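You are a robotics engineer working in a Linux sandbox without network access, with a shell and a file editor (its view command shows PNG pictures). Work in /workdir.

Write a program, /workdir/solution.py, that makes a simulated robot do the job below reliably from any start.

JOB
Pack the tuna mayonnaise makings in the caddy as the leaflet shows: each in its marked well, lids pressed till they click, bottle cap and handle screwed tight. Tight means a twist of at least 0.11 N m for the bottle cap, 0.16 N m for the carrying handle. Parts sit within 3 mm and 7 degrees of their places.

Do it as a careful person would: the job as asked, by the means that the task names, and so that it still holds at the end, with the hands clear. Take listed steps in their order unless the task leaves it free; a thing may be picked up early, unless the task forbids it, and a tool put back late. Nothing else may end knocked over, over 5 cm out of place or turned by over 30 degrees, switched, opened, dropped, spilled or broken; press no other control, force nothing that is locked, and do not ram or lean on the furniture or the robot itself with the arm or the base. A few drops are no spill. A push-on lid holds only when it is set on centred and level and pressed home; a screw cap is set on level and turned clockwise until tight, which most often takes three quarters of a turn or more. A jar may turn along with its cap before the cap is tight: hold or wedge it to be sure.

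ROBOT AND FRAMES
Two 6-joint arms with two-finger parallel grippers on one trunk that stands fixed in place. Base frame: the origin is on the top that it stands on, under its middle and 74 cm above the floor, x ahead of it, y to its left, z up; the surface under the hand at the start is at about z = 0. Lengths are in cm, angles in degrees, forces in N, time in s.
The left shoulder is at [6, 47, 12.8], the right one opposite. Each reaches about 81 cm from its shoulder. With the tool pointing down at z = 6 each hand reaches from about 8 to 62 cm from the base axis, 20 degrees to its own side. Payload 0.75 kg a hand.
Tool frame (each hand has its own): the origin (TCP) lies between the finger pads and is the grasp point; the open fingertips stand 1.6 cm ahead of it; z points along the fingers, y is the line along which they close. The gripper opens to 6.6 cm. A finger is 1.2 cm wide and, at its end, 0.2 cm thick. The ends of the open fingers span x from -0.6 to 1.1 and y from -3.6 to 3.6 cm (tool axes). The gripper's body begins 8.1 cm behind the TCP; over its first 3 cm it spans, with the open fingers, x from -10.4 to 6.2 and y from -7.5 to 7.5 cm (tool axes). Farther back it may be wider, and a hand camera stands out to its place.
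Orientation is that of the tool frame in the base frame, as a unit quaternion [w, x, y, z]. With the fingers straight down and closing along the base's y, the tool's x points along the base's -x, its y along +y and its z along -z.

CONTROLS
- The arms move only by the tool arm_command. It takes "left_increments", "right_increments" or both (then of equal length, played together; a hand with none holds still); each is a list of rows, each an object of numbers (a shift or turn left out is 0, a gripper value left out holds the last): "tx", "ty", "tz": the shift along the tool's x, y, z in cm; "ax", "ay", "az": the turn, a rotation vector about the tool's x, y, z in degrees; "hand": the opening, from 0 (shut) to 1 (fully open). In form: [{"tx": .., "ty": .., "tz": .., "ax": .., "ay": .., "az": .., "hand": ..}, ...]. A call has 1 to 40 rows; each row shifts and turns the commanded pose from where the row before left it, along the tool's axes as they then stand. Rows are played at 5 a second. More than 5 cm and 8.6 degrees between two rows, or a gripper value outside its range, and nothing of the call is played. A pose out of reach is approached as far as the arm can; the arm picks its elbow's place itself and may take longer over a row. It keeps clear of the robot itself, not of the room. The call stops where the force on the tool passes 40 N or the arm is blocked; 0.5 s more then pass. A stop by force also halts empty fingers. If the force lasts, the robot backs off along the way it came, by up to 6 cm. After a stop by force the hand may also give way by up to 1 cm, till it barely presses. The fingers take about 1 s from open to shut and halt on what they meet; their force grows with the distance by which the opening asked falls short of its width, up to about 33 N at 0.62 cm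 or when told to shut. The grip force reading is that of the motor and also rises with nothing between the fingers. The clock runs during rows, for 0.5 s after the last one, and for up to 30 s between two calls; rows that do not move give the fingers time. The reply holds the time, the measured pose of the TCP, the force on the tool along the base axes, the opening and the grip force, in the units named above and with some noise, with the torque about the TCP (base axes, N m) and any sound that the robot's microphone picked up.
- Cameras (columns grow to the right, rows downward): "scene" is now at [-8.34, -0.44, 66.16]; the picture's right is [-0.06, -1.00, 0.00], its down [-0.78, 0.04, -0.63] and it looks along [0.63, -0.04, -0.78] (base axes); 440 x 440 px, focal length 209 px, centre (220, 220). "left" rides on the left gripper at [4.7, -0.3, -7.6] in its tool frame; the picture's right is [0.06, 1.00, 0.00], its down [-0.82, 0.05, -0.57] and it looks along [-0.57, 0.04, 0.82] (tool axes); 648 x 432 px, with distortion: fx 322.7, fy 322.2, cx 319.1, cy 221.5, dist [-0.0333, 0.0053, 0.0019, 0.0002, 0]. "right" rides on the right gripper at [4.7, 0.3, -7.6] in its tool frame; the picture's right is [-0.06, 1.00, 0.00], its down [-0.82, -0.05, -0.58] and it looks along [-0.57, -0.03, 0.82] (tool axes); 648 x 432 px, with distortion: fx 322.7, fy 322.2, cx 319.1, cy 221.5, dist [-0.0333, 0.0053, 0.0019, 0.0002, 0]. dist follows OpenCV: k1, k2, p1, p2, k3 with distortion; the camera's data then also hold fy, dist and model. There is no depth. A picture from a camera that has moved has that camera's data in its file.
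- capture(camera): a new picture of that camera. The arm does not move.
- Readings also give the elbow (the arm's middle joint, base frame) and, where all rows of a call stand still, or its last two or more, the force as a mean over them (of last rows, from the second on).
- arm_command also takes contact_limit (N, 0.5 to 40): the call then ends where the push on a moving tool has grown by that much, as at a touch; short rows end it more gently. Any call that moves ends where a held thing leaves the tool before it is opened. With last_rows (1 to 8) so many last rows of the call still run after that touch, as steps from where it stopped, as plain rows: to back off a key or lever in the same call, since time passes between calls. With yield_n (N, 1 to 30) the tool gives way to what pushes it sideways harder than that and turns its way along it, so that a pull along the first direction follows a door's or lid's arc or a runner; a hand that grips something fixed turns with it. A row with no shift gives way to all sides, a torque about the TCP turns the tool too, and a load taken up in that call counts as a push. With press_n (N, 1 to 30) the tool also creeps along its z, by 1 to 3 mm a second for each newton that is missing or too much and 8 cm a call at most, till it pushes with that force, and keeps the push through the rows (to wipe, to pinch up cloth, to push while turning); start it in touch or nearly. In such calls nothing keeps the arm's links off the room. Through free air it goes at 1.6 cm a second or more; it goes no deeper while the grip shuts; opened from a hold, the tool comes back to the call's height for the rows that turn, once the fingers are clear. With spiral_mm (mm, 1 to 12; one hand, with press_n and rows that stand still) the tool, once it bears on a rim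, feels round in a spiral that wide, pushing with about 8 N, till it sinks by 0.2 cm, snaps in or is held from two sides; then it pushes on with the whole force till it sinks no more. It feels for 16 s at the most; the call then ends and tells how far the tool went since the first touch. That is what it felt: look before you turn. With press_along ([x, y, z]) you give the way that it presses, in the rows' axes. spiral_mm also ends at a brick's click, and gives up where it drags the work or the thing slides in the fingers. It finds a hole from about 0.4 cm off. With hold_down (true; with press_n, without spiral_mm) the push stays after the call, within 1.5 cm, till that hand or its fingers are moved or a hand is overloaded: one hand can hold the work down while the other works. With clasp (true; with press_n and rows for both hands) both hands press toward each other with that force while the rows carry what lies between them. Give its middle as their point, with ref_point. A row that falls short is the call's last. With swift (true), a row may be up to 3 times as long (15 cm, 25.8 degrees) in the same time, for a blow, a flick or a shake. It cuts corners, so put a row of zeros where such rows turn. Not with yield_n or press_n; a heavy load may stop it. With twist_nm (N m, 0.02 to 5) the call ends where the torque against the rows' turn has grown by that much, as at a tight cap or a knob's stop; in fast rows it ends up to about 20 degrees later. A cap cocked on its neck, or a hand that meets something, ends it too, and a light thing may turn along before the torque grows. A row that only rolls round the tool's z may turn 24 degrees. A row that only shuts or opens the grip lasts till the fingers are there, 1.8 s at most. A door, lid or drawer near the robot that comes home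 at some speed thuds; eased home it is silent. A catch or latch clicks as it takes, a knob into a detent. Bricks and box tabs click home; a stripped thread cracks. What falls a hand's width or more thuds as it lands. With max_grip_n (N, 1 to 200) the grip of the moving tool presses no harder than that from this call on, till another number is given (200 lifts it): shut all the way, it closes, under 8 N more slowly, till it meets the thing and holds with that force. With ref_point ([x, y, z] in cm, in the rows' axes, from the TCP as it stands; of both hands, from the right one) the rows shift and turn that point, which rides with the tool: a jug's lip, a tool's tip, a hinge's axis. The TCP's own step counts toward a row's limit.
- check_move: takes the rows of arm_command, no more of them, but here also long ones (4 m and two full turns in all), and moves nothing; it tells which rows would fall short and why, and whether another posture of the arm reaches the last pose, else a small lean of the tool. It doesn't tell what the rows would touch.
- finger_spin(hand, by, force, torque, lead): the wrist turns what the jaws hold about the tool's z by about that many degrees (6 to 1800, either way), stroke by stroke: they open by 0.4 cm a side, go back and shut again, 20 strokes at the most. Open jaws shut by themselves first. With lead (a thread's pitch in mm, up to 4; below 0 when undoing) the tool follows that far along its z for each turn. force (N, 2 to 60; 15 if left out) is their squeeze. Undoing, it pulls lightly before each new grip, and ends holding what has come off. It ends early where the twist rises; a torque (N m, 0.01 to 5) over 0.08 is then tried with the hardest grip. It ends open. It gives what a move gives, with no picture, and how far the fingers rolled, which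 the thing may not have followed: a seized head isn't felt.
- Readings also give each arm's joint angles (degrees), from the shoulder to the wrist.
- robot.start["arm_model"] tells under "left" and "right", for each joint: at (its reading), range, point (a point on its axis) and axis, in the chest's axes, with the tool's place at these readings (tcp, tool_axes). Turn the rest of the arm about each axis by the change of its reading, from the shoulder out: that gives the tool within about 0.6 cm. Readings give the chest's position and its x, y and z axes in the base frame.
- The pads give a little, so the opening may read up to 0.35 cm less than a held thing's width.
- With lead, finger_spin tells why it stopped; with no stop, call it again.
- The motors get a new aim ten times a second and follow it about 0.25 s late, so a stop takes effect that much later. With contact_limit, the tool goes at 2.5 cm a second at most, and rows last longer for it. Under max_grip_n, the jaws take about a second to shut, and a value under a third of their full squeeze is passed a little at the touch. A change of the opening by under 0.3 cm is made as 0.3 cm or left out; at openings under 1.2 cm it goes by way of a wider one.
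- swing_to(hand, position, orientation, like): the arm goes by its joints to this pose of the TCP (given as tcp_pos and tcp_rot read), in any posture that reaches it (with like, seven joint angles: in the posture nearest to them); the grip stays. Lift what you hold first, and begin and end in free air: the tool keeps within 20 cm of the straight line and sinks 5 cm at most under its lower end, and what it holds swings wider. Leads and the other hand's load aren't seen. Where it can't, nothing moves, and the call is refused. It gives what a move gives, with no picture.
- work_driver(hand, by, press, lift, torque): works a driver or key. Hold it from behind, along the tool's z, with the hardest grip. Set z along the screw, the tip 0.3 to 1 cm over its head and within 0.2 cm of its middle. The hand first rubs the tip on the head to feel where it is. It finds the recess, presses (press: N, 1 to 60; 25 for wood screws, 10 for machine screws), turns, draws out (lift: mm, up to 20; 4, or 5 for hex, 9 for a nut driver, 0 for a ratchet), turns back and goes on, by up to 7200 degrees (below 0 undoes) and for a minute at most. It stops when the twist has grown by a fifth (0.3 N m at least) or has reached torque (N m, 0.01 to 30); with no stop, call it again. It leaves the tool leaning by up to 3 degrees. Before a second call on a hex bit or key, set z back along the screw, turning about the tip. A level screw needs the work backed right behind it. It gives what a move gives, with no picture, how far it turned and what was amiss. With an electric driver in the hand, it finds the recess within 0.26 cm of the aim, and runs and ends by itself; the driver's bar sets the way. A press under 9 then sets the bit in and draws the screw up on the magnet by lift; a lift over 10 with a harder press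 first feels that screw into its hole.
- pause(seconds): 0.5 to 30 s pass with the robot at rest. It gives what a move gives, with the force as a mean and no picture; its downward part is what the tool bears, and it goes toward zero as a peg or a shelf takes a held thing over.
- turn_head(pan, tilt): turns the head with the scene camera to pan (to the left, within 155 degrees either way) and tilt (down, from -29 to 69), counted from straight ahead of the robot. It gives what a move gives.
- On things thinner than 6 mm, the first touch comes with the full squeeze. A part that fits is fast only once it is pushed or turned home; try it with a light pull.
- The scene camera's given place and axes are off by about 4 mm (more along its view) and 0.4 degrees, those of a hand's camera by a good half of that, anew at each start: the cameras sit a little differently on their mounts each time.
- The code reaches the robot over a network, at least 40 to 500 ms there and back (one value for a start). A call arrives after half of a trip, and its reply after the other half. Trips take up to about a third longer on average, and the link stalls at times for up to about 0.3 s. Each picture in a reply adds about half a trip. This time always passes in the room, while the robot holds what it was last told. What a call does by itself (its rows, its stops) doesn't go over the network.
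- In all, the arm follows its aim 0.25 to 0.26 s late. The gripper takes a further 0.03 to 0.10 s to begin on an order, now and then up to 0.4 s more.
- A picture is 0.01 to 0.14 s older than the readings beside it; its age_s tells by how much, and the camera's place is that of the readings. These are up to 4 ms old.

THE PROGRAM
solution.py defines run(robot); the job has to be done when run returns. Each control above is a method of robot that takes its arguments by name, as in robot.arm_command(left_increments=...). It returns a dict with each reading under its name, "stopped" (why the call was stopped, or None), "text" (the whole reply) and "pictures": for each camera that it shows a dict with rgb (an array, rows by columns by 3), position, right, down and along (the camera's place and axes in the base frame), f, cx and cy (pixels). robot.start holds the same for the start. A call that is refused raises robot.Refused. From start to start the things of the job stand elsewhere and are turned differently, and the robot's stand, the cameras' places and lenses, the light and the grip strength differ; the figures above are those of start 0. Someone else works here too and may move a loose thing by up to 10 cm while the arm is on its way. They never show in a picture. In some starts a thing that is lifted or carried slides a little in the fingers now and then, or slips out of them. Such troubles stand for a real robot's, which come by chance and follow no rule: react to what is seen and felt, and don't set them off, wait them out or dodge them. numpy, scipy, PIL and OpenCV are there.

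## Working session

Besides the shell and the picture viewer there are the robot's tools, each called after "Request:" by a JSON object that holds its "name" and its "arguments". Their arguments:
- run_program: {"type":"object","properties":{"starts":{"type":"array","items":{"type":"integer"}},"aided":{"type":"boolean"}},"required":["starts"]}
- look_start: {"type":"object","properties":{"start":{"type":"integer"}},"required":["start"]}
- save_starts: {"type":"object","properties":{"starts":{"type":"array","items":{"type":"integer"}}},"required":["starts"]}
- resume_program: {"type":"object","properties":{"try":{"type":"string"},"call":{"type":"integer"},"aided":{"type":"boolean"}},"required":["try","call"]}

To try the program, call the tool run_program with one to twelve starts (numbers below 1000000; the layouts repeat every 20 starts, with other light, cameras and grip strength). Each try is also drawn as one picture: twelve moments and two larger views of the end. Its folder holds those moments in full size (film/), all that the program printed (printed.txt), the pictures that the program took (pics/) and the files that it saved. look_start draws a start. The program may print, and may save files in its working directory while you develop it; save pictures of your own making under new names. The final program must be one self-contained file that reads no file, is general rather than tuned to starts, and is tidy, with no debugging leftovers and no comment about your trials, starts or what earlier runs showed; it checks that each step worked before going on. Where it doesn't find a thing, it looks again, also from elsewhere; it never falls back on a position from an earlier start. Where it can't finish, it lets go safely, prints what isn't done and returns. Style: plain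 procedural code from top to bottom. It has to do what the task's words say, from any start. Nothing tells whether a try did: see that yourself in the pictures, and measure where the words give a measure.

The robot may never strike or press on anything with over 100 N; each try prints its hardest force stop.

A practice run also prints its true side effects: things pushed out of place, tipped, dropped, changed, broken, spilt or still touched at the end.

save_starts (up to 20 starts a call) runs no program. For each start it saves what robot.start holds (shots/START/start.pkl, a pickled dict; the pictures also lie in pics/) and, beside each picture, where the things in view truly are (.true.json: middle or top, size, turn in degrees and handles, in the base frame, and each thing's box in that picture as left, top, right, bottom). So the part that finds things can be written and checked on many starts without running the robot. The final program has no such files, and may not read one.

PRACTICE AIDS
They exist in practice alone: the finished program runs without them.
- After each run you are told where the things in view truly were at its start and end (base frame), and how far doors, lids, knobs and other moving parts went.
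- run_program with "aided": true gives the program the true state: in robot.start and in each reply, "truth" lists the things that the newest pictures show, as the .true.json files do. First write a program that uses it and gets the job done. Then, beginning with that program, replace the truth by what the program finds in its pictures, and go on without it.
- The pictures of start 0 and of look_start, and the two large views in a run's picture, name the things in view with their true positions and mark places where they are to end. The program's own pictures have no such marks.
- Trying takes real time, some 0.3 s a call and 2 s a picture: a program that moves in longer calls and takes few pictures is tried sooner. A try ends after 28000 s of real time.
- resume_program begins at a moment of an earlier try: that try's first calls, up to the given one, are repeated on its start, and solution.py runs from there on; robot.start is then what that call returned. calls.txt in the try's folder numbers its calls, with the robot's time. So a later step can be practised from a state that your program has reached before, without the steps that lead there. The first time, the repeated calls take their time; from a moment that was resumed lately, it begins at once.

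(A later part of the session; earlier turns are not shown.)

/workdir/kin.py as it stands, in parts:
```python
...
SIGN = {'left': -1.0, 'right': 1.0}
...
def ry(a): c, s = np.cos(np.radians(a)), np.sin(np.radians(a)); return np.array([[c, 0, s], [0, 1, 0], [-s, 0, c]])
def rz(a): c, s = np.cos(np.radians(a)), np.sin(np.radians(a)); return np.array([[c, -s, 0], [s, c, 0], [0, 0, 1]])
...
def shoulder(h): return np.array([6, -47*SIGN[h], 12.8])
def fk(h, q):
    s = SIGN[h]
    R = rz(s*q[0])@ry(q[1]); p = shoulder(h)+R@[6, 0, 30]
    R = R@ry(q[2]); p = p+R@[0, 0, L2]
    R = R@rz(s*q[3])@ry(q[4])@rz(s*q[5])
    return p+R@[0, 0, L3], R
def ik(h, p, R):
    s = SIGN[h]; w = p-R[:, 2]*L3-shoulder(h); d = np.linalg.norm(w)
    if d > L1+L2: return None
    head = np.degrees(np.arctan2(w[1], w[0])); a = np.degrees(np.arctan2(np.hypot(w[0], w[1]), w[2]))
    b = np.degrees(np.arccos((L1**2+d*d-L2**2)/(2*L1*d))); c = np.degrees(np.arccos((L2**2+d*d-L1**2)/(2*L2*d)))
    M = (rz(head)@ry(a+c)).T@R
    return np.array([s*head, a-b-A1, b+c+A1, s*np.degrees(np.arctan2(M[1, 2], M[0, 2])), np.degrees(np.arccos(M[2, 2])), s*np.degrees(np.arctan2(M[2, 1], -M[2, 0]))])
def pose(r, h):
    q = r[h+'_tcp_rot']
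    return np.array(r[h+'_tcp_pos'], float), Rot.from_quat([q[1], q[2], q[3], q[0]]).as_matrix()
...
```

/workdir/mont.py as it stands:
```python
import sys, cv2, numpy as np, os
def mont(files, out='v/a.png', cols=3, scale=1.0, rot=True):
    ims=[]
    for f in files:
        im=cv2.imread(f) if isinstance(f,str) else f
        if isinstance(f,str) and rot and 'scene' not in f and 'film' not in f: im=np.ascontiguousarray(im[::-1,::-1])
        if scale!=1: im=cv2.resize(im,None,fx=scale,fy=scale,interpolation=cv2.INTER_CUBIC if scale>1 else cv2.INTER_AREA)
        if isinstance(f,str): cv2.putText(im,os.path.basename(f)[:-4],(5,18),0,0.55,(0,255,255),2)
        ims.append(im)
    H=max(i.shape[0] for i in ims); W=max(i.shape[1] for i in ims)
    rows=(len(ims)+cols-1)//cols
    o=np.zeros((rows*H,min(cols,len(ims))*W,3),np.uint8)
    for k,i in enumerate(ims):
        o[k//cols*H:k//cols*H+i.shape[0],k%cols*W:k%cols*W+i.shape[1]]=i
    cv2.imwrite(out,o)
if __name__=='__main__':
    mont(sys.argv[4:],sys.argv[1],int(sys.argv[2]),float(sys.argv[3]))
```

Request:
{"name": "run_program", "arguments": {"starts": [1,5,9], "aided": true}}

```text
start 1: the program ran to its end; ended at 244 s after 222 calls; force stops 0; side effects: none; picture: runs/005_start1/film.png
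truly, at the start (base frame, cm): red tomato pot middle [35.8, 34.0, 3.6], turned 33.0 degrees; yellow tuna pot middle [23.6, -21.8, 3.6], turned -69.0 degrees; green cucumber pot middle [49.4, 34.0, 3.6], turned -107.0 degrees; purple olive pot middle [29.8, -37.2, 3.6], turned -177.0 degrees; blue mayonnaise pot middle [38.4, 14.5, 3.6], turned -161.0 degrees; lemon juice bottle middle [54.1, 26.6, 4.3], turned 103.0 degrees; pot lid middle [48.8, -32.1, 1.8], turned 156.0 degrees; pot lid middle [38.8, -38.3, 1.8], turned 8.0 degrees; pot lid middle [42.2, 25.5, 1.8], turned -153.0 degrees; pot lid middle [47.9, 11.1, 1.8], turned 8.0 degrees; pot lid middle [36.4, -29.9, 1.8], turned -93.0 degrees; bottle cap middle [32.4, -21.4, 2.1], turned -26.0 degrees; carrying handle middle [47.4, 1.7, 2.4], turned -106.0 degrees; wooden caddy middle [31.8, -3.0, 3.4], turned -90.0 degrees; makings board middle [36.0, -3.0, 1.4], turned -90.0 degrees; caddy leaflet middle [63.0, -3.0, 13.3], turned -90.0 degrees
truly, at the end (base frame, cm): red tomato pot middle [35.8, 34.0, 3.6], turned 33.0 degrees; yellow tuna pot middle [23.6, -21.8, 3.6], turned -69.0 degrees; green cucumber pot middle [49.4, 34.0, 3.6], turned -107.0 degrees; purple olive pot middle [29.8, -37.2, 3.6], turned -177.0 degrees; blue mayonnaise pot middle [38.4, 14.5, 3.6], turned -161.0 degrees; lemon juice bottle middle [54.1, 26.6, 4.3], turned 103.0 degrees; pot lid middle [48.8, -32.1, 1.8], turned 156.0 degrees; pot lid middle [38.8, -38.3, 1.8], turned 8.0 degrees; pot lid middle [42.2, 25.5, 1.8], turned -153.0 degrees; pot lid middle [47.9, 11.1, 1.8], turned 8.0 degrees; pot lid middle [36.4, -29.9, 1.8], turned -93.0 degrees; bottle cap middle [32.4, -21.4, 2.1], turned -26.0 degrees; carrying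 handle middle [47.4, 1.7, 2.4], turned -106.0 degrees; wooden caddy middle [31.8, -3.0, 3.4], turned -90.0 degrees; makings board middle [36.0, -3.0, 1.4], turned -90.0 degrees; small orange t-shirt middle [17.2, 71.8, 3.2], its own corners (two of the hem, then the upper outer ends) [[25.1, 72.3, 0.1], [17.9, 71.5, 0.1], [12.2, 81.7, 0.1], [22.6, 64.1, 0.1]], the middle of its top edge [8.8, 74.1, 0.5], 20% lying open

start 5: the program ran to its end; ended at 302 s after 222 calls; force stops 0; side effects: none; picture: runs/005_start5/film.png
truly, at the start (base frame, cm): red tomato pot middle [29.7, 17.1, 3.6], turned -33.0 degrees; yellow tuna pot middle [22.8, -25.5, 3.6], turned 25.0 degrees; green cucumber pot middle [31.3, 29.9, 3.6], turned -15.0 degrees; purple olive pot middle [27.7, -33.5, 3.6], turned 47.0 degrees; blue mayonnaise pot middle [46.8, -10.2, 3.6], turned 121.0 degrees; lemon juice bottle middle [47.5, 20.0, 5.5], turned -90.0 degrees; pot lid middle [50.5, -33.8, 1.8], turned -174.0 degrees; pot lid middle [40.0, -27.0, 1.8], turned 114.0 degrees; pot lid middle [40.0, 20.0, 1.8], turned -90.0 degrees; pot lid middle [55.2, 20.2, 0.6], turned -42.0 degrees; pot lid middle [30.6, -44.4, 1.8], turned -52.0 degrees; bottle cap middle [49.5, -20.2, 2.1], turned -41.0 degrees; carrying handle middle [46.5, 4.5, 2.5], turned -78.0 degrees; wooden caddy middle [31.7, -8.0, 3.4], turned -90.0 degrees; makings board middle [36.0, -8.0, 1.4], turned -90.0 degrees; caddy leaflet middle [63.0, -8.0, 13.3], turned -90.0 degrees
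truly, at the end (base frame, cm): red tomato pot middle [29.7, 17.1, 3.6], turned -33.0 degrees; yellow tuna pot middle [22.8, -25.5, 3.6], turned 25.0 degrees; green cucumber pot middle [31.3, 29.9, 3.6], turned -15.0 degrees; purple olive pot middle [27.7, -33.5, 3.6], turned 47.0 degrees; blue mayonnaise pot middle [46.8, -10.2, 3.6], turned 121.0 degrees; lemon juice bottle middle [47.5, 20.0, 5.5], turned -90.0 degrees; pot lid middle [50.5, -33.8, 1.8], turned -174.0 degrees; pot lid middle [40.0, -27.0, 1.8], turned 114.0 degrees; pot lid middle [40.0, 20.0, 1.8], turned -90.0 degrees; pot lid middle [55.2, 20.2, 0.6], turned -42.0 degrees; pot lid middle [30.6, -44.4, 1.8], turned -52.0 degrees; bottle cap middle [49.5, -20.2, 2.1], turned -41.0 degrees; carrying handle middle [46.5, 4.5, 2.5], turned -78.0 degrees; wooden caddy middle [31.7, -8.0, 3.4], turned -90.0 degrees; makings board middle [36.0, -8.0, 1.4], turned -90.0 degrees; small orange t-shirt middle [17.2, 66.8, 3.2], its own corners (two of the hem, then the upper outer ends) [[25.1, 67.3, 0.1], [17.9, 66.5, 0.1], [12.3, 76.7, 0.1], [22.7, 59.1, 0.1]], the middle of its top edge [8.8, 69.1, 0.5], 20% lying open

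start 9: the program ran to its end; ended at 270 s after 222 calls; force stops 0; side effects: none; picture: runs/005_start9/film.png
truly, at the start (base frame, cm): red tomato pot middle [49.8, 33.2, 3.6], turned 71.0 degrees; yellow tuna pot middle [35.0, -33.1, 3.6], turned -78.0 degrees; green cucumber pot middle [37.4, 34.1, 3.6], turned 130.0 degrees; purple olive pot middle [22.2, -28.1, 3.6], turned -46.0 degrees; blue mayonnaise pot middle [33.9, 14.5, 3.6], turned -105.0 degrees; lemon juice bottle middle [47.6, 17.7, 5.5], turned 31.0 degrees; pot lid middle [45.3, -32.7, 1.8], turned 174.0 degrees; pot lid middle [25.0, -37.7, 1.8], turned 170.0 degrees; pot lid middle [47.6, -0.2, 1.8], turned 164.0 degrees; pot lid middle [48.6, 10.5, 1.8], turned -178.0 degrees; pot lid middle [47.8, -22.0, 1.8], turned -90.0 degrees; bottle cap middle [47.4, -39.2, 2.1], turned -3.0 degrees; carrying handle middle [48.6, -9.3, 2.4], turned -76.0 degrees; wooden caddy middle [31.7, -3.0, 3.4], turned -90.0 degrees; makings board middle [36.0, -3.0, 1.4], turned -90.0 degrees; caddy leaflet middle [63.0, -3.0, 13.3], turned -90.0 degrees
truly, at the end (base frame, cm): red tomato pot middle [49.8, 33.2, 3.6], turned 71.0 degrees; yellow tuna pot middle [35.0, -33.1, 3.6], turned -78.0 degrees; green cucumber pot middle [37.4, 34.1, 3.6], turned 130.0 degrees; purple olive pot middle [22.2, -28.1, 3.6], turned -46.0 degrees; blue mayonnaise pot middle [33.9, 14.5, 3.6], turned -105.0 degrees; lemon juice bottle middle [47.6, 17.7, 5.5], turned 31.0 degrees; pot lid middle [45.3, -32.7, 1.8], turned 174.0 degrees; pot lid middle [25.0, -37.7, 1.8], turned 170.0 degrees; pot lid middle [47.6, -0.2, 1.8], turned 164.0 degrees; pot lid middle [48.6, 10.5, 1.8], turned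 -178.0 degrees; pot lid middle [47.8, -22.0, 1.8], turned -90.0 degrees; bottle cap middle [47.4, -39.2, 2.1], turned -3.0 degrees; carrying handle middle [48.6, -9.3, 2.4], turned -76.0 degrees; wooden caddy middle [31.7, -3.0, 3.4], turned -90.0 degrees; makings board middle [36.0, -3.0, 1.4], turned -90.0 degrees; small orange t-shirt middle [17.2, 71.8, 3.2], its own corners (two of the hem, then the upper outer ends) [[25.1, 72.3, 0.1], [17.9, 71.5, 0.1], [12.3, 81.7, 0.1], [22.7, 64.1, 0.1]], the middle of its top edge [8.8, 74.1, 0.5], 20% lying open
```

```bash
cd /workdir; ls runs/005_start1; cat > an1.py <<'EOF'
import pickle,numpy as np
from kin import *
np.set_printoptions(precision=2,suppress=True,linewidth=200)
for s in [1,5]:
    D=pickle.load(open(f'runs/005_start{s}/log.pkl','rb'))
    print('start',s, D['start']['chest position'],D['start']['chest axes'])
    for h in SIGN:
        E=[];F=[];C=[]
        for e in D['log']:
            if e['h']!=h: continue
            r=e['r']; q=np.delete(r[h+'_joint angles'],2)
            p,R=pose(r,h); p2,R2=fk(h,q)
            F.append(np.r_[p-p2,Rot.from_matrix(R@R2.T).as_rotvec(degrees=True)])
            qc=ik(h,*e['cmd'])
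            E.append(qc-q)
            if 'pic' in e:
                c=e['pic']; Rc=np.array([c['right'],c['down'],c['along']]).T
                C.append(np.r_[R.T@(c['position']-p),(R.T@Rc).T.ravel()])
        print(h,'fk-vs-read mean',np.mean(F,0),'sd',np.std(F,0))
        print('cam',np.round(np.mean(C,0),4).tolist(),np.std(C,0).max())
        if s==1 and h=='right': print(np.array(E)[:24])
        print('lag sd',np.std(E,0),'mean',np.mean(E,0))
EOF
python3 an1.py
```

```text
calls.txt
film
film.png
log.pkl
pics
printed.txt
solution.py
start 1 [0.02, -0.0, 12.78] [[1.0, 0.0004, 0.0], [-0.0004, 1.0, 0.0], [0.0, 0.0, 1.0]]
left fk-vs-read mean [-0.01  0.04  0.05 -0.02 -0.02  0.05] sd [0.03 0.02 0.03 0.07 0.06 0.07]
cam [4.6046, -0.2998, -7.6142, 0.0597, 0.9982, 0.0004, -0.8166, 0.049, -0.5751, -0.5741, 0.034, 0.818] 0.03962275658259752
lag sd [0.31 0.69 0.76 0.29 0.45 0.49] mean [-0.06 -0.46 -0.05  0.22  0.14 -0.08]
right fk-vs-read mean [-0.01 -0.03  0.05  0.03 -0.04 -0.04] sd [0.03 0.02 0.03 0.06 0.05 0.06]
cam [4.8573, 0.3082, -7.5216, -0.0607, 0.9981, -0.0005, -0.8167, -0.0499, -0.5749, -0.5738, -0.0345, 0.8182] 0.03362914276543779
[[-0.13  0.16 -0.56  0.24 -0.34 -0.01]
 [-0.4  -0.35  0.05  0.79 -0.28  0.39]
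 [-0.37 -0.82  0.77  0.49 -0.54  0.32]
 [-0.3  -1.45  0.37  0.58 -0.35 -0.07]
 [ 0.3  -0.03 -0.21  0.16  0.   -0.31]
 [-0.36 -1.54  0.96  0.66 -0.73  0.17]
 [ 0.04 -0.54  0.26  0.66 -0.53  0.07]
 [-0.46 -1.14  0.26  0.26 -0.33 -0.73]
 [ 0.04 -1.04  0.16  0.76 -0.33 -0.63]
 [-0.36 -0.04 -0.94  0.06  0.17  0.17]
 [-0.09 -1.31  1.4   0.54 -0.84 -0.7 ]
 [ 0.16 -0.45  0.67  0.3  -0.72 -0.25]
 [-0.33 -1.01  0.69  0.18 -0.46  0.67]
 [ 0.15 -0.53  0.76  0.51 -0.75  0.58]
 [-0.27 -1.57  0.87  0.41 -0.13 -0.52]
 [-0.3  -1.44  0.63  0.73 -0.25  0.23]
 [-0.2  -0.44 -0.37  0.13 -0.15  0.53]
 [ 0.2  -1.44  0.63  0.63 -0.65 -0.37]
 [ 0.   -1.24  0.03  0.83  0.05 -0.67]
 [-0.3  -0.24 -0.57  0.33 -0.05  0.03]
 [-0.54 -0.99  1.61  0.65 -1.33  0.14]
 [-0.08 -1.44  0.59  0.23 -0.52 -0.5 ]
 [-0.28 -0.29  0.22  0.61 -0.53 -0.5 ]
 [ 0.11 -0.98  0.35  0.44 -0.5  -0.61]]
lag sd [0.28 0.64 0.7  0.25 0.37 0.48] mean [-0.05 -0.79  0.39  0.46 -0.44 -0.03]
start 5 [0.01, 0.0, 12.79] [[1.0, 0.0, 0.0], [0.0, 1.0, 0.0], [0.0, 0.0, 1.0]]
left fk-vs-read mean [-0.01  0.04  0.05 -0.04 -0.02  0.05] sd [0.03 0.02 0.04 0.07 0.05 0.06]
cam [4.6087, -0.3023, -7.6244, 0.0592, 0.9982, -0.0007, -0.8171, 0.048, -0.5745, -0.5735, 0.0346, 0.8185] 0.046789037614555204
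lag sd [0.3  0.69 0.77 0.31 0.47 0.48] mean [-0.09 -0.3  -0.06  0.4   0.02  0.03]
right fk-vs-read mean [-0.02 -0.03  0.06  0.05 -0.02 -0.04] sd [0.02 0.02 0.03 0.06 0.06 0.06]
cam [4.8512, 0.3102, -7.5263, -0.0597, 0.9982, 0.0001, -0.8164, -0.0488, -0.5755, -0.5744, -0.0344, 0.8178] 0.046487994027061504
lag sd [0.26 0.62 0.64 0.26 0.38 0.49] mean [-0.24 -0.33 -0.15  0.67 -0.02 -0.32]
```

```bash
cd /workdir && python3 -c "
from mont import mont
import pickle,numpy as np
ims=[]
for s in range(20):
    d=pickle.load(open(f'shots/{s}/start.pkl','rb'))
    ims.append(np.ascontiguousarray(d['pictures']['left' if s%2==0 else 'right']['rgb'][::-1,::-1,::-1][100:]))
    if s<6:
      for h in ['left','right']:
        p=d['pictures'][h]; print(s,h,p['f'],p['fy'],p['cx'],p['cy'],p['dist'])
mont(ims,'v/a.png',4,0.72)
"
```

```text
0 left 322.7 322.2 319.1 221.5 [-0.0333  0.0053  0.0019  0.0002  0.    ]
0 right 322.7 322.2 319.1 221.5 [-0.0333  0.0053  0.0019  0.0002  0.    ]
1 left 322.7 322.2 319.1 221.5 [-0.0333  0.0053  0.0019  0.0002  0.    ]
1 right 322.7 322.2 319.1 221.5 [-0.0333  0.0053  0.0019  0.0002  0.    ]
2 left 322.7 322.2 319.1 221.5 [-0.0333  0.0053  0.0019  0.0002  0.    ]
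2 right 322.7 322.2 319.1 221.5 [-0.0333  0.0053  0.0019  0.0002  0.    ]
3 left 322.7 322.2 319.1 221.5 [-0.0333  0.0053  0.0019  0.0002  0.    ]
3 right 322.7 322.2 319.1 221.5 [-0.0333  0.0053  0.0019  0.0002  0.    ]
4 left 322.7 322.2 319.1 221.5 [-0.0333  0.0053  0.0019  0.0002  0.    ]
4 right 322.7 322.2 319.1 221.5 [-0.0333  0.0053  0.0019  0.0002  0.    ]
5 left 322.7 322.2 319.1 221.5 [-0.0333  0.0053  0.0019  0.0002  0.    ]
5 right 322.7 322.2 319.1 221.5 [-0.0333  0.0053  0.0019  0.0002  0.    ]
```

View /workdir/v/a.png

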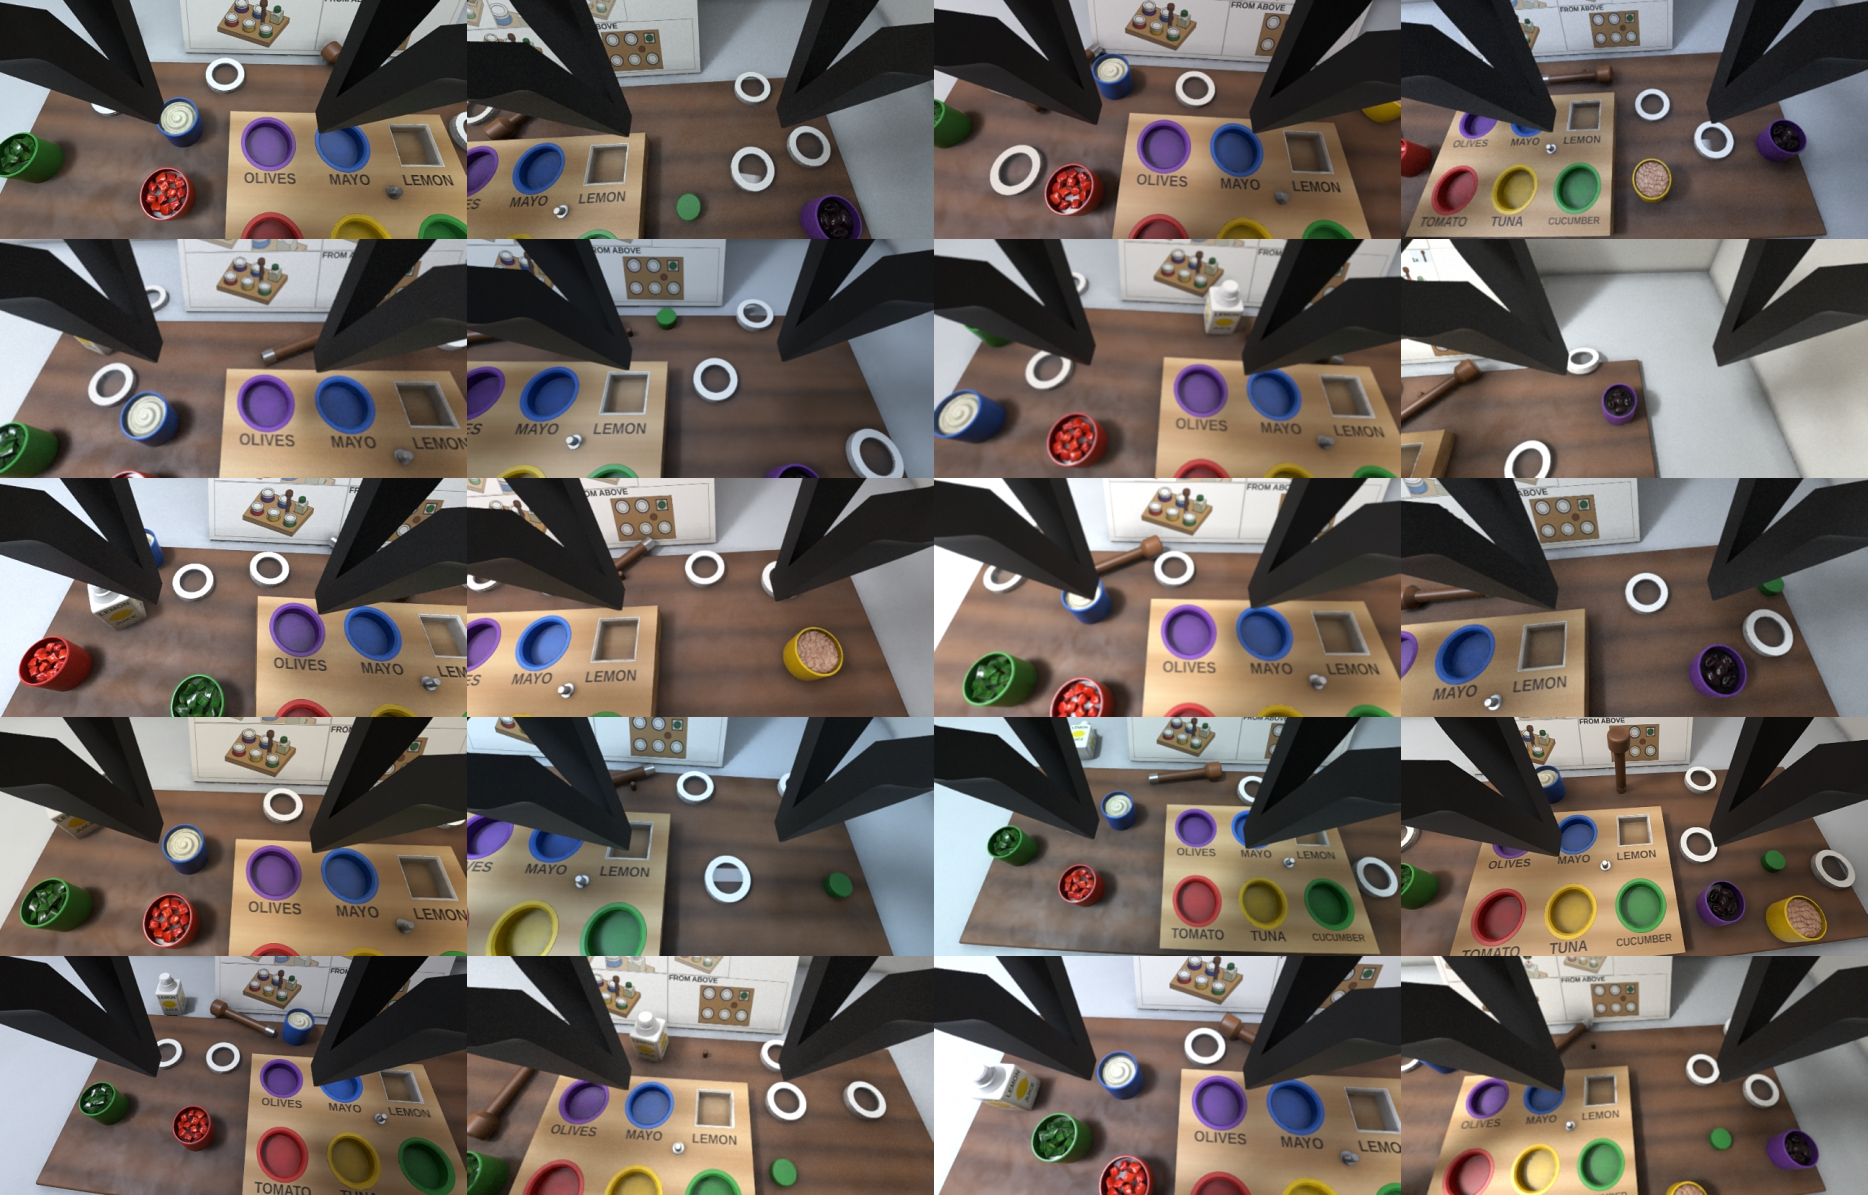

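```bash
cd /workdir && cat > vis.py <<'EOF'
import numpy as np, cv2
from scipy.spatial.transform import Rotation as Rot
from scipy import ndimage
def cam_of(pic):
    R = np.array([pic['right'], pic['down'], pic['along']], float).T
    return np.array(pic['position'], float), Rot.from_matrix(R).as_matrix()
def project(pic, cam, P):
    X = (np.asarray(P, float)-cam[0])@cam[1]
    z = np.maximum(X[..., 2], 1e-3); x = X[..., 0]/z; y = X[..., 1]/z
    k1, k2, p1, p2, k3 = pic.get('dist', np.zeros(5))
    r2 = x*x+y*y; g = 1+k1*r2+k2*r2*r2+k3*r2**3
    xd = x*g+2*p1*x*y+p2*(r2+2*x*x); yd = y*g+p1*(r2+2*y*y)+2*p2*x*y
    return np.stack([pic['f']*xd+pic['cx'], pic.get('fy', pic['f'])*yd+pic['cy']], -1)
def rays(pic, cam, uv):
    K = np.array([[pic['f'], 0, pic['cx']], [0, pic.get('fy', pic['f']), pic['cy']], [0, 0, 1]], float)
    xy = cv2.undistortPoints(np.asarray(uv, float).reshape(-1, 1, 2), K, np.asarray(pic.get('dist', np.zeros(5)), float)).reshape(-1, 2)
    return np.c_[xy, np.ones(len(xy))]@cam[1].T
def on_plane(pic, cam, uv, z):
    d = rays(pic, cam, uv)
    return cam[0]+d*((z-cam[0][2])/d[:, 2])[:, None]
def ortho(pic, cam, x0, x1, y0, y1, z, res):
    X, Y = np.meshgrid(np.arange(x1, x0, -res), np.arange(y1, y0, -res), indexing='ij')
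    uv = project(pic, cam, np.stack([X, Y, 0*X+z], -1)).astype(np.float32)
    return cv2.remap(pic['rgb'], uv[..., 0], uv[..., 1], cv2.INTER_LINEAR)
EOF
python3 -c "
import pickle
from vis import *
from mont import mont
D=pickle.load(open('runs/005_start1/log.pkl','rb'))
L=[e for e in D['log'] if 'pic' in e]
ims=[]
for i in [0,1,2,50,51,52]:
    p=L[i]['pic']; im=ortho(p,cam_of(p),18,46,-19,13,4.2,0.05)[:,:,::-1].copy()
    cv2.rectangle(im,(60,90),(580,480),(0,255,255),1)
    ims.append(im)
mont(ims,'v/a.png',3,0.8)
"
```

```text
(no output)
```

View /workdir/v/a.png

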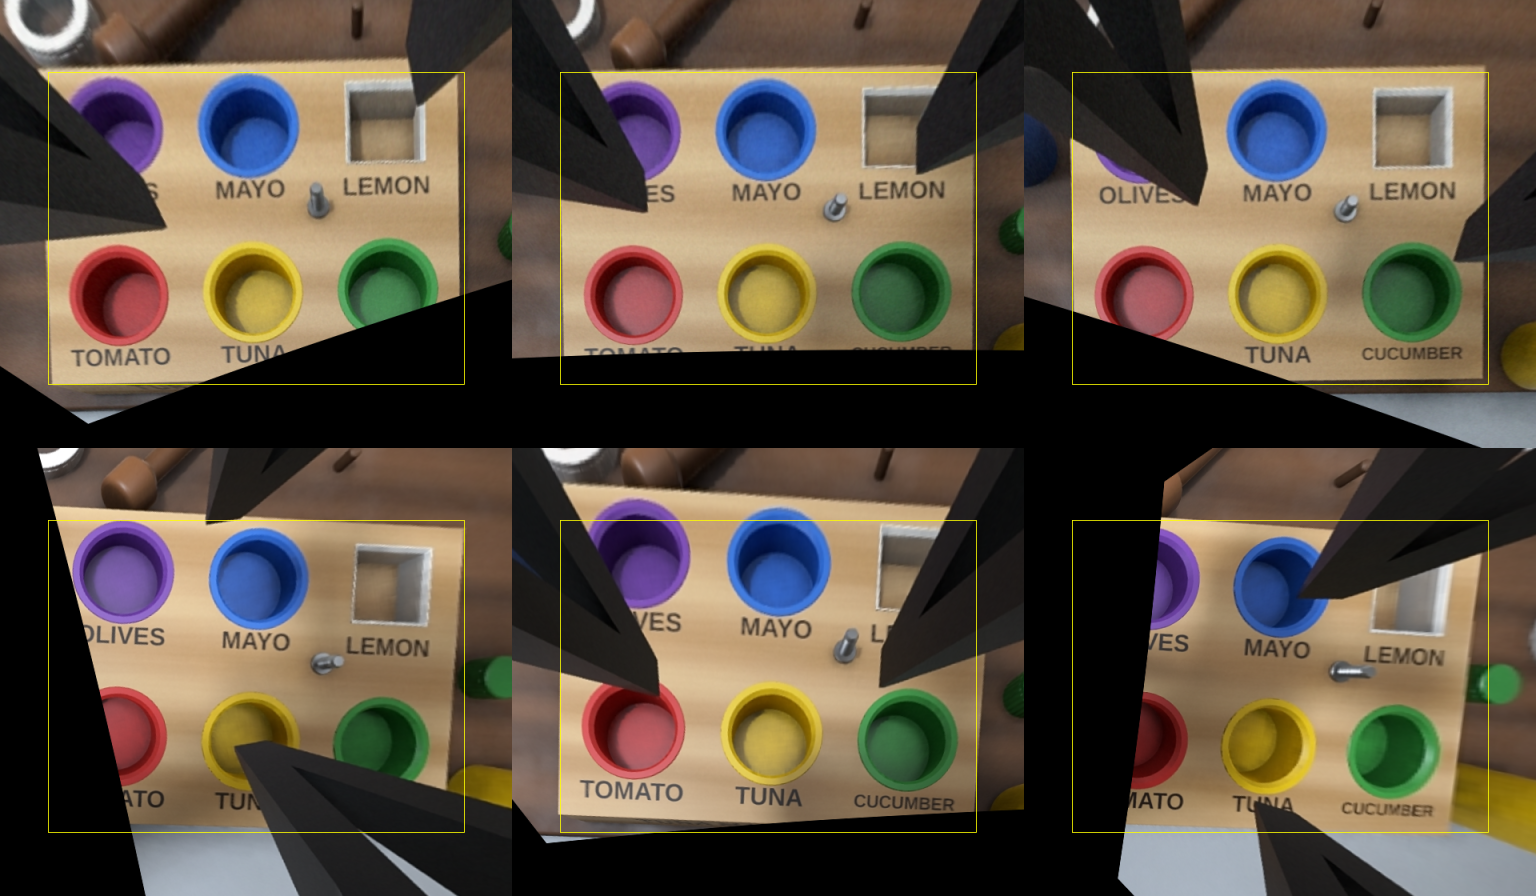

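```bash
cd /workdir && cat > an2.py <<'EOF'
import pickle,sys
from vis import *
from kin import *
from scipy.optimize import least_squares
np.set_printoptions(precision=3,suppress=True,linewidth=200)
def prep(pic):
    rgb=cv2.GaussianBlur(pic['rgb'].astype(np.float32),(0,0),0.6)
    lg=np.log(rgb+8)
    feat=np.dstack([lg.mean(2),lg[...,0]-lg[...,1],lg[...,2]-lg[...,1]])
    dark=((rgb.max(2)<62)&(rgb.max(2)-rgb.min(2)<16)).astype(np.uint8)
    dark=cv2.morphologyEx(dark,cv2.MORPH_OPEN,np.ones((7,7),np.uint8))
    dark=cv2.dilate(dark,np.ones((11,11),np.uint8))
    return dict(pic,img=rgb,feat=feat,free=(1-dark).astype(np.float32))
def samp(im,xy): return cv2.remap(im,xy[...,0].astype(np.float32),xy[...,1].astype(np.float32),cv2.INTER_LINEAR,borderMode=cv2.BORDER_CONSTANT)
def trace(v,cam,P,T,O,C,reach):
    uv=project(v,cam,P); t=project(v,cam,P+0.01*T)-uv; o=project(v,cam,P+0.01*O)-uv
    n=np.c_[t[:,1],-t[:,0]]; n/=np.linalg.norm(n,axis=1)[:,None]; n*=np.sign((n*o).sum(1))[:,None]
    s=np.arange(-reach-4,reach+4.01,0.5)
    xy=uv[:,None]+s[None,:,None]*n[:,None]
    sig=(samp(v['feat'],xy)*C[:,None]).sum(2); ok=samp(v['free'],xy)>0.99
    g=-ndimage.gaussian_filter1d(sig,2,axis=1,order=1,mode='nearest')*2
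    g[~ndimage.binary_erosion(ok,np.ones((1,13)))]=0
    k=g.argmax(1); i=np.arange(len(k)); st=g[i,k]
    m=np.linalg.norm(ndimage.gaussian_filter1d(samp(v['img'],xy),1.5,axis=1,order=1,mode='nearest'),axis=2)
    kk=np.clip(k[:,None]+np.arange(-3,4),1,len(s)-2); k2=kk[i,m[i[:,None],kk].argmax(1)]
    a,b,c=m[i,k2-1],m[i,k2],m[i,k2+1]
    good=(st>0.08)&(b>=a)&(b>=c)
    d=s[k2]+0.5*np.clip(0.5*(a-c)/np.minimum(a-2*b+c,-1e-6),-1,1)
    return uv+d[:,None]*n,n,good
WOOD=np.array([0.2,-0.33])
COL=np.array([[0.55,0.8],[-0.8,0.65],[1.1,0.0],[0.18,-1.2],[-0.85,-0.65]])
G0=np.array([5.7,8.4,5.7,0,-4.5,8.4,-4.5,0,-4.5,-8.4,3.1,0.0,5.7,-8.4,2.5,0.0])
def model(G,org):
    P=[];T=[];O=[];C=[]
    a=np.radians(np.arange(0,360,6)); o=np.c_[np.cos(a),np.sin(a),0*a]; t=np.c_[-np.sin(a),np.cos(a),0*a]
    for k in range(5):
        d=COL[k]-WOOD
        P.append(np.r_[G[2*k:2*k+2],G[11]]+G[10]*o);T.append(t);O.append(o);C.append(np.tile(np.r_[0,d/(d@d)],(len(a),1)))
    for cen,hx,hy,n,c in [(np.r_[G[12:14],G[15]],G[14],G[14],10,[0,-0.2/0.15,0.33/0.15]),(np.zeros(3),9.75,13,30,[1.2,0,0])]:
        s=np.linspace(-0.9,0.9,n)[:,None]
        for o,t,h,l in [([1,0,0],[0,1,0],hx,hy),([-1,0,0],[0,1,0],hx,hy),([0,1,0],[1,0,0],hy,hx),([0,-1,0],[1,0,0],hy,hx)]:
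            P.append(cen+np.array(o)*h+s*l*np.array(t));T.append(np.tile(t,(n,1)));O.append(np.tile(o,(n,1)));C.append(np.tile(c,(n,1)))
    return np.vstack(P)+org,np.vstack(T)*1.,np.vstack(O)*1.,np.vstack(C)
def moved(cam,x): return cam[0]+x[:3],Rot.from_rotvec(x[3:],degrees=True).as_matrix()@cam[1]
def fit(v,G,org):
    cam0=cam_of(v); P,T,O,C=model(G,org)
    # coarse shift by template score
    best=None
    a=np.arange(300); uv=lambda Q: project(v,cam0,Q)
    for dx in np.arange(-3,3.1,0.3):
        for dy in np.arange(-3,3.1,0.3):
            d=np.array([dx,dy,0]); xi=uv(P[a]+d-0.5*O[a])[None]; xo=uv(P[a]+d+0.5*O[a])[None]
            sc=(np.clip(((samp(v['feat'],xi)-samp(v['feat'],xo))[0]*C[a]).sum(1),-1,1)*samp(v['free'],xi)[0]*samp(v['free'],xo)[0]).sum()
            if best is None or sc>best[0]: best=(sc,d)
    x=np.r_[-best[1],0,0,0]
    for reach in [14,8,4,3]:
        q,n,good=trace(v,moved(cam0,x),P,T,O,C,reach)
        if reach>5: good[300:]=False
        if good.sum()<60: return None
        f=lambda x: np.r_[((project(v,moved(cam0,x),P[good])-q[good])*n[good]).sum(1),x/10]
        r=least_squares(f,x,loss='cauchy',f_scale=reach/8); x=r.x
    res=r.fun[:-6]; inl=abs(res)<1
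    cov=np.linalg.inv(r.jac.T@r.jac)*0.25**2
    return dict(cam=moved(cam0,x),x=x,q=q[good][inl],n=n[good][inl],idx=np.where(good)[0][inl],rms=res[inl].std(),frac=inl.mean(),sd=np.sqrt(np.diag(cov)))
if __name__=='__main__':
  for s in [1,5,9]:
    D=pickle.load(open(f'runs/005_start{s}/log.pkl','rb'))
    org=np.array([31.75,-8 if s==5 else -3,4.2])
    L=[e for e in D['log'] if 'pic' in e]
    out=[]
    for e in L:
        v=prep(e['pic']); r=fit(v,G0,org)
        if r is None: continue
        r.update(h=e['h'],r=e['r'],cmd=e['cmd'],pic={k:x for k,x in e['pic'].items() if k!='rgb'},org=org); out.append(r)
    print(s,len(out),np.percentile([r['rms'] for r in out],[10,50,90]),np.percentile([r['frac'] for r in out],[0,10,50,90]))
    pickle.dump(out,open(f'fit{s}.pkl','wb'))
EOF
time python3 an2.py
cat > an3.py <<'EOF'
from an2 import *
from scipy.sparse import lil_matrix
for s in [1,5,9]:
  F=pickle.load(open(f'fit{s}.pkl','rb'))
  for h in SIGN:
    L=[r for r in F if r['h']==h and r['frac']>0.7 and len(r['idx'])>200][::2]
    def f(z):
        G=z[:16]; P=model(G,L[0]['org'])[0]; o=[]
        for i,r in enumerate(L):
            pic=dict(r['pic']); pic['f']+=z[16]; pic['fy']+=z[17]; pic['cx']+=z[18]; pic['cy']+=z[19]; pic['dist']=pic['dist']+[z[20],0,0,0,0]
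            o.append(((project(pic,moved(r['cam'],z[21+6*i:27+6*i]),P[r['idx']])-r['q'])*r['n']).sum(1))
        return np.concatenate(o)
    z=np.r_[G0,np.zeros(5+6*len(L))]
    for it in range(4):
        r0=f(z); J=np.zeros((len(r0),len(z)))
        for k in range(21):
            d=z.copy(); d[k]+=1e-4; J[:,k]=(f(d)-r0)/1e-4
        st=np.cumsum([0]+[len(r['idx']) for r in L])
        for k in range(6):
            d=z.copy(); d[21+k::6]+=1e-4; g=(f(d)-r0)/1e-4
            for i in range(len(L)): J[st[i]:st[i+1],21+6*i+k]=g[st[i]:st[i+1]]
        w=1/(1+(r0/0.4)**2)
        z-=np.linalg.solve(J.T@(J*w[:,None]),J.T@(w*r0))
    print(s,h,len(L),z[:16],'\n   intr',z[16:21],'rms',f(z).std())
EOF
time python3 an3.py
```

```text
1 96 [0.334 0.395 0.446] [0.176 0.595 0.703 0.774]
5 96 [0.327 0.386 0.44 ] [0.201 0.698 0.765 0.86 ]
9 96 [0.327 0.384 0.468] [0.447 0.533 0.692 0.768]
1 left 13 [ 5.373  8.481  5.377 -0.006 -4.837  8.471 -4.811 -0.015 -4.81  -8.509  3.147  0.01   5.413 -8.503  2.52   0.038] 
   intr [-2.438 -0.001 -0.457 -7.992  0.006] rms 0.2155593634939322
1 right 9 [ 6.672  8.47   6.673 -0.005 -3.517  8.463 -3.505 -0.    -3.517 -8.474  3.144  0.021  6.678 -8.468  2.493  0.093] 
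   intr [ 1.619  0.88  -0.537  1.844  0.001] rms 0.20132155684598585
5 left 23 [ 5.86   8.472  5.861  0.009 -4.313  8.473 -4.305  0.001 -4.314 -8.459  3.131  0.027  5.891 -8.447  2.534  0.063] 
   intr [-0.444 -0.637 -0.565 -1.31   0.003] rms 0.21306881036097383
5 right 14 [ 5.886  8.489  5.892 -0.    -4.318  8.467 -4.298 -0.002 -4.304 -8.495  3.142 -0.002  5.902 -8.466  2.509  0.067] 
   intr [ 0.755  0.882 -0.543 -1.081  0.003] rms 0.21224546679650816
9 left 13 [ 5.914  8.484  5.911 -0.002 -4.287  8.485 -4.278  0.01  -4.293 -8.478  3.145  0.008  5.929 -8.479  2.511  0.049] 
   intr [ 4.583  1.363 -0.938  8.231  0.002] rms 0.20914844880612316
9 right 6 [ 3.337  8.457  3.341 -0.019 -6.857  8.442 -6.832 -0.036 -6.841 -8.489  3.142  0.018  3.365 -8.484  2.495  0.081] 
   intr [ 1.881 -2.296 -0.497  7.921 -0.002] rms 0.18476749449553653
real	0m37.487s
user	0m37.270s
sys	0m0.332s

real	0m1.032s
user	0m1.870s
sys	0m0.048s
```

```bash
cd /workdir && sed -i "s/pic\['f'\]\*xd+pic\['cx'\], pic.get('fy', pic\['f'\])\*yd+pic\['cy'\]/pic['f']*xd+pic['cx']-0.5, pic.get('fy', pic['f'])*yd+pic['cy']-0.5/; s/np.asarray(uv, float).reshape(-1, 1, 2), K/np.asarray(uv, float).reshape(-1, 1, 2)+0.5, K/" vis.py
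sed -i 's/^G0=.*/G0=np.array([5.9,8.5,5.9,0,-4.3,8.5,-4.3,0,-4.3,-8.5,3.15,0.01,5.92,-8.5,2.51,0.06])/' an2.py; python3 an2.py; python3 an3.py
```

```text
1 96 [0.208 0.246 0.43 ] [0.179 0.529 0.947 0.988]
5 96 [0.195 0.228 0.277] [0.266 0.892 0.965 0.991]
9 96 [0.206 0.24  0.287] [0.457 0.894 0.944 0.989]
1 left 21 [ 5.942  8.498  5.946  0.001 -4.258  8.495 -4.252  0.002 -4.254 -8.499  3.154  0.005  5.965 -8.485  2.509  0.065] 
   intr [-0.356 -0.171 -0.073 -0.531  0.001] rms 0.17812969135101975
1 right 21 [ 5.942  8.498  5.945  0.001 -4.259  8.491 -4.246 -0.003 -4.258 -8.497  3.154 -0.001  5.954 -8.486  2.491  0.075] 
   intr [1.978 1.033 0.01  2.997 0.001] rms 0.19211023570388672
5 left 24 [ 5.942  8.5    5.946  0.012 -4.243  8.504 -4.247  0.012 -4.26  -8.48   3.142  0.003  5.968 -8.472  2.538  0.052] 
   intr [ 1.    -0.512 -0.211  3.464  0.001] rms 0.1879902395869449
5 right 23 [ 5.937  8.498  5.943  0.005 -4.259  8.492 -4.251  0.004 -4.259 -8.493  3.149 -0.001  5.953 -8.478  2.505  0.069] 
   intr [ 1.177  0.469 -0.286  1.697  0.002] rms 0.1840463962828759
9 left 23 [ 5.939  8.495  5.943  0.001 -4.258  8.491 -4.254  0.004 -4.259 -8.495  3.15   0.001  5.96  -8.483  2.518  0.06 ] 
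   intr [-0.644 -0.49  -0.106 -0.575  0.001] rms 0.18449886376320995
9 right 23 [ 5.938  8.499  5.942  0.003 -4.263  8.487 -4.244 -0.002 -4.258 -8.495  3.153 -0.005  5.953 -8.485  2.491  0.072] 
   intr [ 1.336  0.336 -0.166  2.95   0.   ] rms 0.18602042656595955
```

```bash
cd /workdir && sed -i 's/^G0=.*/G0=np.array([5.95,8.5,5.95,0,-4.25,8.5,-4.25,0,-4.25,-8.5,3.15,0.0,5.95,-8.5,2.5,0.065])/' an2.py; python3 an2.py; cat > an4.py <<'EOF'
from an2 import *
np.set_printoptions(precision=2,suppress=True,linewidth=200)
def chain(h,q):
    s=SIGN[h]; P=[];A=[]
    p=shoulder(h); P.append(p);A.append(np.array([0,0,s]))
    R=rz(s*q[0]); P.append(p);A.append(R[:,1]); R=R@ry(q[1]); p=p+R@[6,0,30]
    P.append(p);A.append(R[:,1]); R=R@ry(q[2]); p=p+R@[0,0,30]
    P.append(p);A.append(s*R[:,2]); R=R@rz(s*q[3]); P.append(p);A.append(R[:,1]); R=R@ry(q[4]); P.append(p);A.append(s*R[:,2])
    return np.array(P),np.array(A),R@rz(s*q[5])
def data(s,h):
  F=pickle.load(open(f'fit{s}.pkl','rb'))
  L=[r for r in F if r['h']==h and r['frac']>0.85 and len(r['idx'])>170]
  out=[]
  for r in L:
    q=np.delete(r['r'][h+'_joint angles'],2); P,A,R=chain(h,q); c=cam_of(r['pic'])
    J=np.vstack([np.cross(A,c[0]-P).T*np.pi/180,A.T])
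    M=np.block([[R,0*R],[0*R,R]])
    lag=ik(h,*r['cmd'])-q
    out.append(dict(q=q,J=J,M=M,x=r['x'],sd=r['sd'],lag=lag,P=P,A=A,R=R,c=c,r=r['r']))
  return out
def tau(d):
    P,A,R=d['P'],d['A'],d['R']; g=np.array([0,0,-1.])
    pts=[(2,0.5*(P[1]+P[2]),0.8),(3,0.55*P[2]+0.45*P[3],0.85),(6,P[3]+R@[0,0,8.],0.9)]
    return np.array([sum(m*9.81*np.cross(c-P[j],g)@A[j]/100 for n,c,m in pts if j<n) for j in range(6)])
if __name__=='__main__':
 for s in [1,5,9]:
  for h in SIGN:
    D=data(s,h); y=np.concatenate([d['x'] for d in D]); w=np.tile([1/0.05]*3+[1/0.15]*3,len(D))
    print(s,h,len(D),'raw mean',np.mean([d['x'] for d in D],0),'sd',np.std([d['x'] for d in D],0),'meas sd',np.median([d['sd'] for d in D],0))
    lagm=np.mean([d['lag'] for d in D],0)
    for name,B in [('off',lambda d:np.c_[d['J'],d['M']]),('grav',lambda d:np.c_[d['J'],d['M'],(d['J']*tau(d))[:,1:5]]),('grav+lag',lambda d:np.c_[d['J'],d['M'],(d['J']*tau(d))[:,1:5],d['J']*(d['lag']-lagm)])]:
        X=np.vstack([B(d) for d in D]); reg=np.r_[[1/3]*6,[1/.3]*3,[1/1]*3,[1/3]*(X.shape[1]-12)]
        b=np.linalg.solve(X.T@(X*w[:,None]**2)+np.diag(reg**2),X.T@(y*w**2)); res=(y-X@b).reshape(-1,6)
        print('   ',name,'res',res.std(0),'b',b[:6],b[6:12],b[12:])
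EOF
python3 an4.py
```

```text
1 96 [0.172 0.209 0.452] [0.177 0.512 0.956 0.993]
5 96 [0.169 0.208 0.242] [0.275 0.89  0.963 0.992]
9 96 [0.171 0.204 0.25 ] [0.362 0.905 0.954 0.993]
1 left 42 raw mean [ 0.01  0.23  0.06 -1.14  1.97  2.2 ] sd [0.09 0.09 0.08 0.19 0.21 0.36] meas sd [0.01 0.01 0.01 0.02 0.03 0.02]
    off res [0.03 0.03 0.03 0.04 0.06 0.04] b [-0.81 -0.44  0.61  2.26 -0.38  1.17] [ 0.15  0.05  0.01 -0.23  0.   -0.22] []
    grav res [0.03 0.02 0.02 0.05 0.06 0.04] b [-0.81 -0.48  2.38  2.25 -0.41  1.15] [ 0.14  0.05  0.01 -0.22  0.   -0.24] [ 0.   -0.45  0.14  0.08]
    grav+lag res [0.03 0.02 0.02 0.04 0.06 0.03] b [-0.81 -0.52  2.25  2.25 -0.39  1.17] [ 0.14  0.05  0.03 -0.23  0.   -0.21] [ 0.01 -0.43  0.1   0.14  0.05 -0.   -0.01 -0.04 -0.01 -0.03]
1 right 36 raw mean [ 0.14 -0.14  0.47  0.54  1.38 -0.99] sd [0.12 0.07 0.05 0.16 0.08 0.2 ] meas sd [0.01 0.01 0.01 0.03 0.03 0.02]
    off res [0.02 0.02 0.03 0.06 0.05 0.05] b [-0.65 -0.35  0.39  1.54  0.16  0.3 ] [-0.16  0.02 -0.33  0.04 -0.06 -0.05] []
    grav res [0.02 0.02 0.02 0.05 0.06 0.06] b [-0.64 -0.54  1.09  1.52  0.16  0.3 ] [-0.16  0.02 -0.32  0.03 -0.04 -0.03] [ 0.02 -0.18  0.15  0.03]
    grav+lag res [0.02 0.02 0.02 0.05 0.06 0.05] b [-0.64 -0.56  1.03  1.53  0.17  0.29] [-0.16  0.02 -0.31  0.04 -0.03 -0.03] [ 0.02 -0.17  0.03  0.05  0.   -0.01 -0.02 -0.12 -0.04 -0.04]
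5 left 48 raw mean [ 0.74  0.5   0.09  1.16  1.35 -2.76] sd [0.14 0.15 0.05 0.59 0.29 0.4 ] meas sd [0.01 0.01 0.01 0.02 0.03 0.02]
    off res [0.03 0.03 0.05 0.09 0.09 0.05] b [-1.07  0.   -0.29  1.31  2.   -3.52] [-0.26 -0.02  0.17  0.47 -0.01  0.38] []
    grav res [0.03 0.03 0.03 0.09 0.09 0.06] b [-1.07  0.35 -1.8   1.32  2.04 -3.51] [-0.27 -0.02  0.14  0.46 -0.02  0.4 ] [-0.04  0.39 -0.04 -0.47]
    grav+lag res [0.03 0.03 0.03 0.09 0.09 0.06] b [-1.07  0.35 -1.79  1.32  2.05 -3.5 ] [-0.27 -0.02  0.14  0.46 -0.02  0.41] [-0.04  0.39 -0.07 -0.53  0.   -0.    0.01  0.03  0.06  0.04]
5 right 40 raw mean [-0.15  0.3  -0.09 -1.07 -2.02  1.86] sd [0.07 0.09 0.11 0.11 0.16 0.26] meas sd [0.01 0.01 0.01 0.02 0.03 0.02]
    off res [0.04 0.02 0.04 0.06 0.08 0.04] b [ 0.92  0.4   0.03 -2.21 -0.62 -0.38] [ 0.03  0.1  -0.29  0.22 -0.   -0.32] []
    grav res [0.04 0.02 0.04 0.06 0.09 0.04] b [ 0.92  0.52 -0.39 -2.2  -0.68 -0.39] [ 0.03  0.1  -0.32  0.22  0.01 -0.31] [-0.01  0.12 -0.24 -0.37]
    grav+lag res [0.04 0.02 0.04 0.06 0.09 0.03] b [ 0.92  0.55 -0.51 -2.21 -0.69 -0.4 ] [ 0.03  0.1  -0.33  0.22  0.01 -0.29] [-0.02  0.16 -0.17 -0.35 -0.08  0.01 -0.03  0.01 -0.01 -0.06]
9 left 44 raw mean [ 0.36  0.22 -0.28 -0.    2.54  1.  ] sd [0.12 0.08 0.06 0.27 0.08 0.37] meas sd [0.01 0.01 0.01 0.02 0.03 0.02]
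    off res [0.02 0.02 0.03 0.03 0.06 0.04] b [-1.07  0.23 -0.21  2.25  1.07 -0.11] [-0.04 -0.    0.28  0.14  0.07  0.04] []
    grav res [0.02 0.02 0.03 0.03 0.06 0.04] b [-1.07  0.23  0.41  2.25  1.05 -0.12] [-0.04 -0.    0.27  0.14  0.08  0.02] [-0.   -0.16 -0.07 -0.03]
    grav+lag res [0.02 0.02 0.03 0.03 0.06 0.04] b [-1.07  0.22  0.33  2.25  1.05 -0.12] [-0.04 -0.    0.27  0.13  0.08  0.02] [ 0.   -0.14 -0.06 -0.03 -0.03 -0.    0.   -0.07  0.02 -0.04]
9 right 44 raw mean [ 0.13 -0.39  0.24  1.88  1.85  0.37] sd [0.16 0.09 0.11 0.46 0.41 0.41] meas sd [0.01 0.01 0.01 0.02 0.03 0.02]
    off res [0.03 0.04 0.04 0.05 0.05 0.05] b [-0.84 -0.76  0.92  2.72 -1.05 -1.31] [ 0.02 -0.25 -0.06  0.13 -0.11 -0.04] []
    grav res [0.03 0.04 0.02 0.07 0.05 0.05] b [-0.84 -0.98  2.69  2.69 -1.01 -1.27] [ 0.01 -0.24 -0.03  0.11 -0.13 -0.08] [ 0.02 -0.47  0.59  0.33]
    grav+lag res [0.03 0.04 0.02 0.06 0.05 0.05] b [-0.84 -0.98  2.71  2.69 -0.99 -1.31] [ 0.02 -0.24 -0.02  0.12 -0.12 -0.04] [ 0.02 -0.48  0.52  0.39  0.05 -0.02 -0.04 -0.03 -0.05 -0.01]
```

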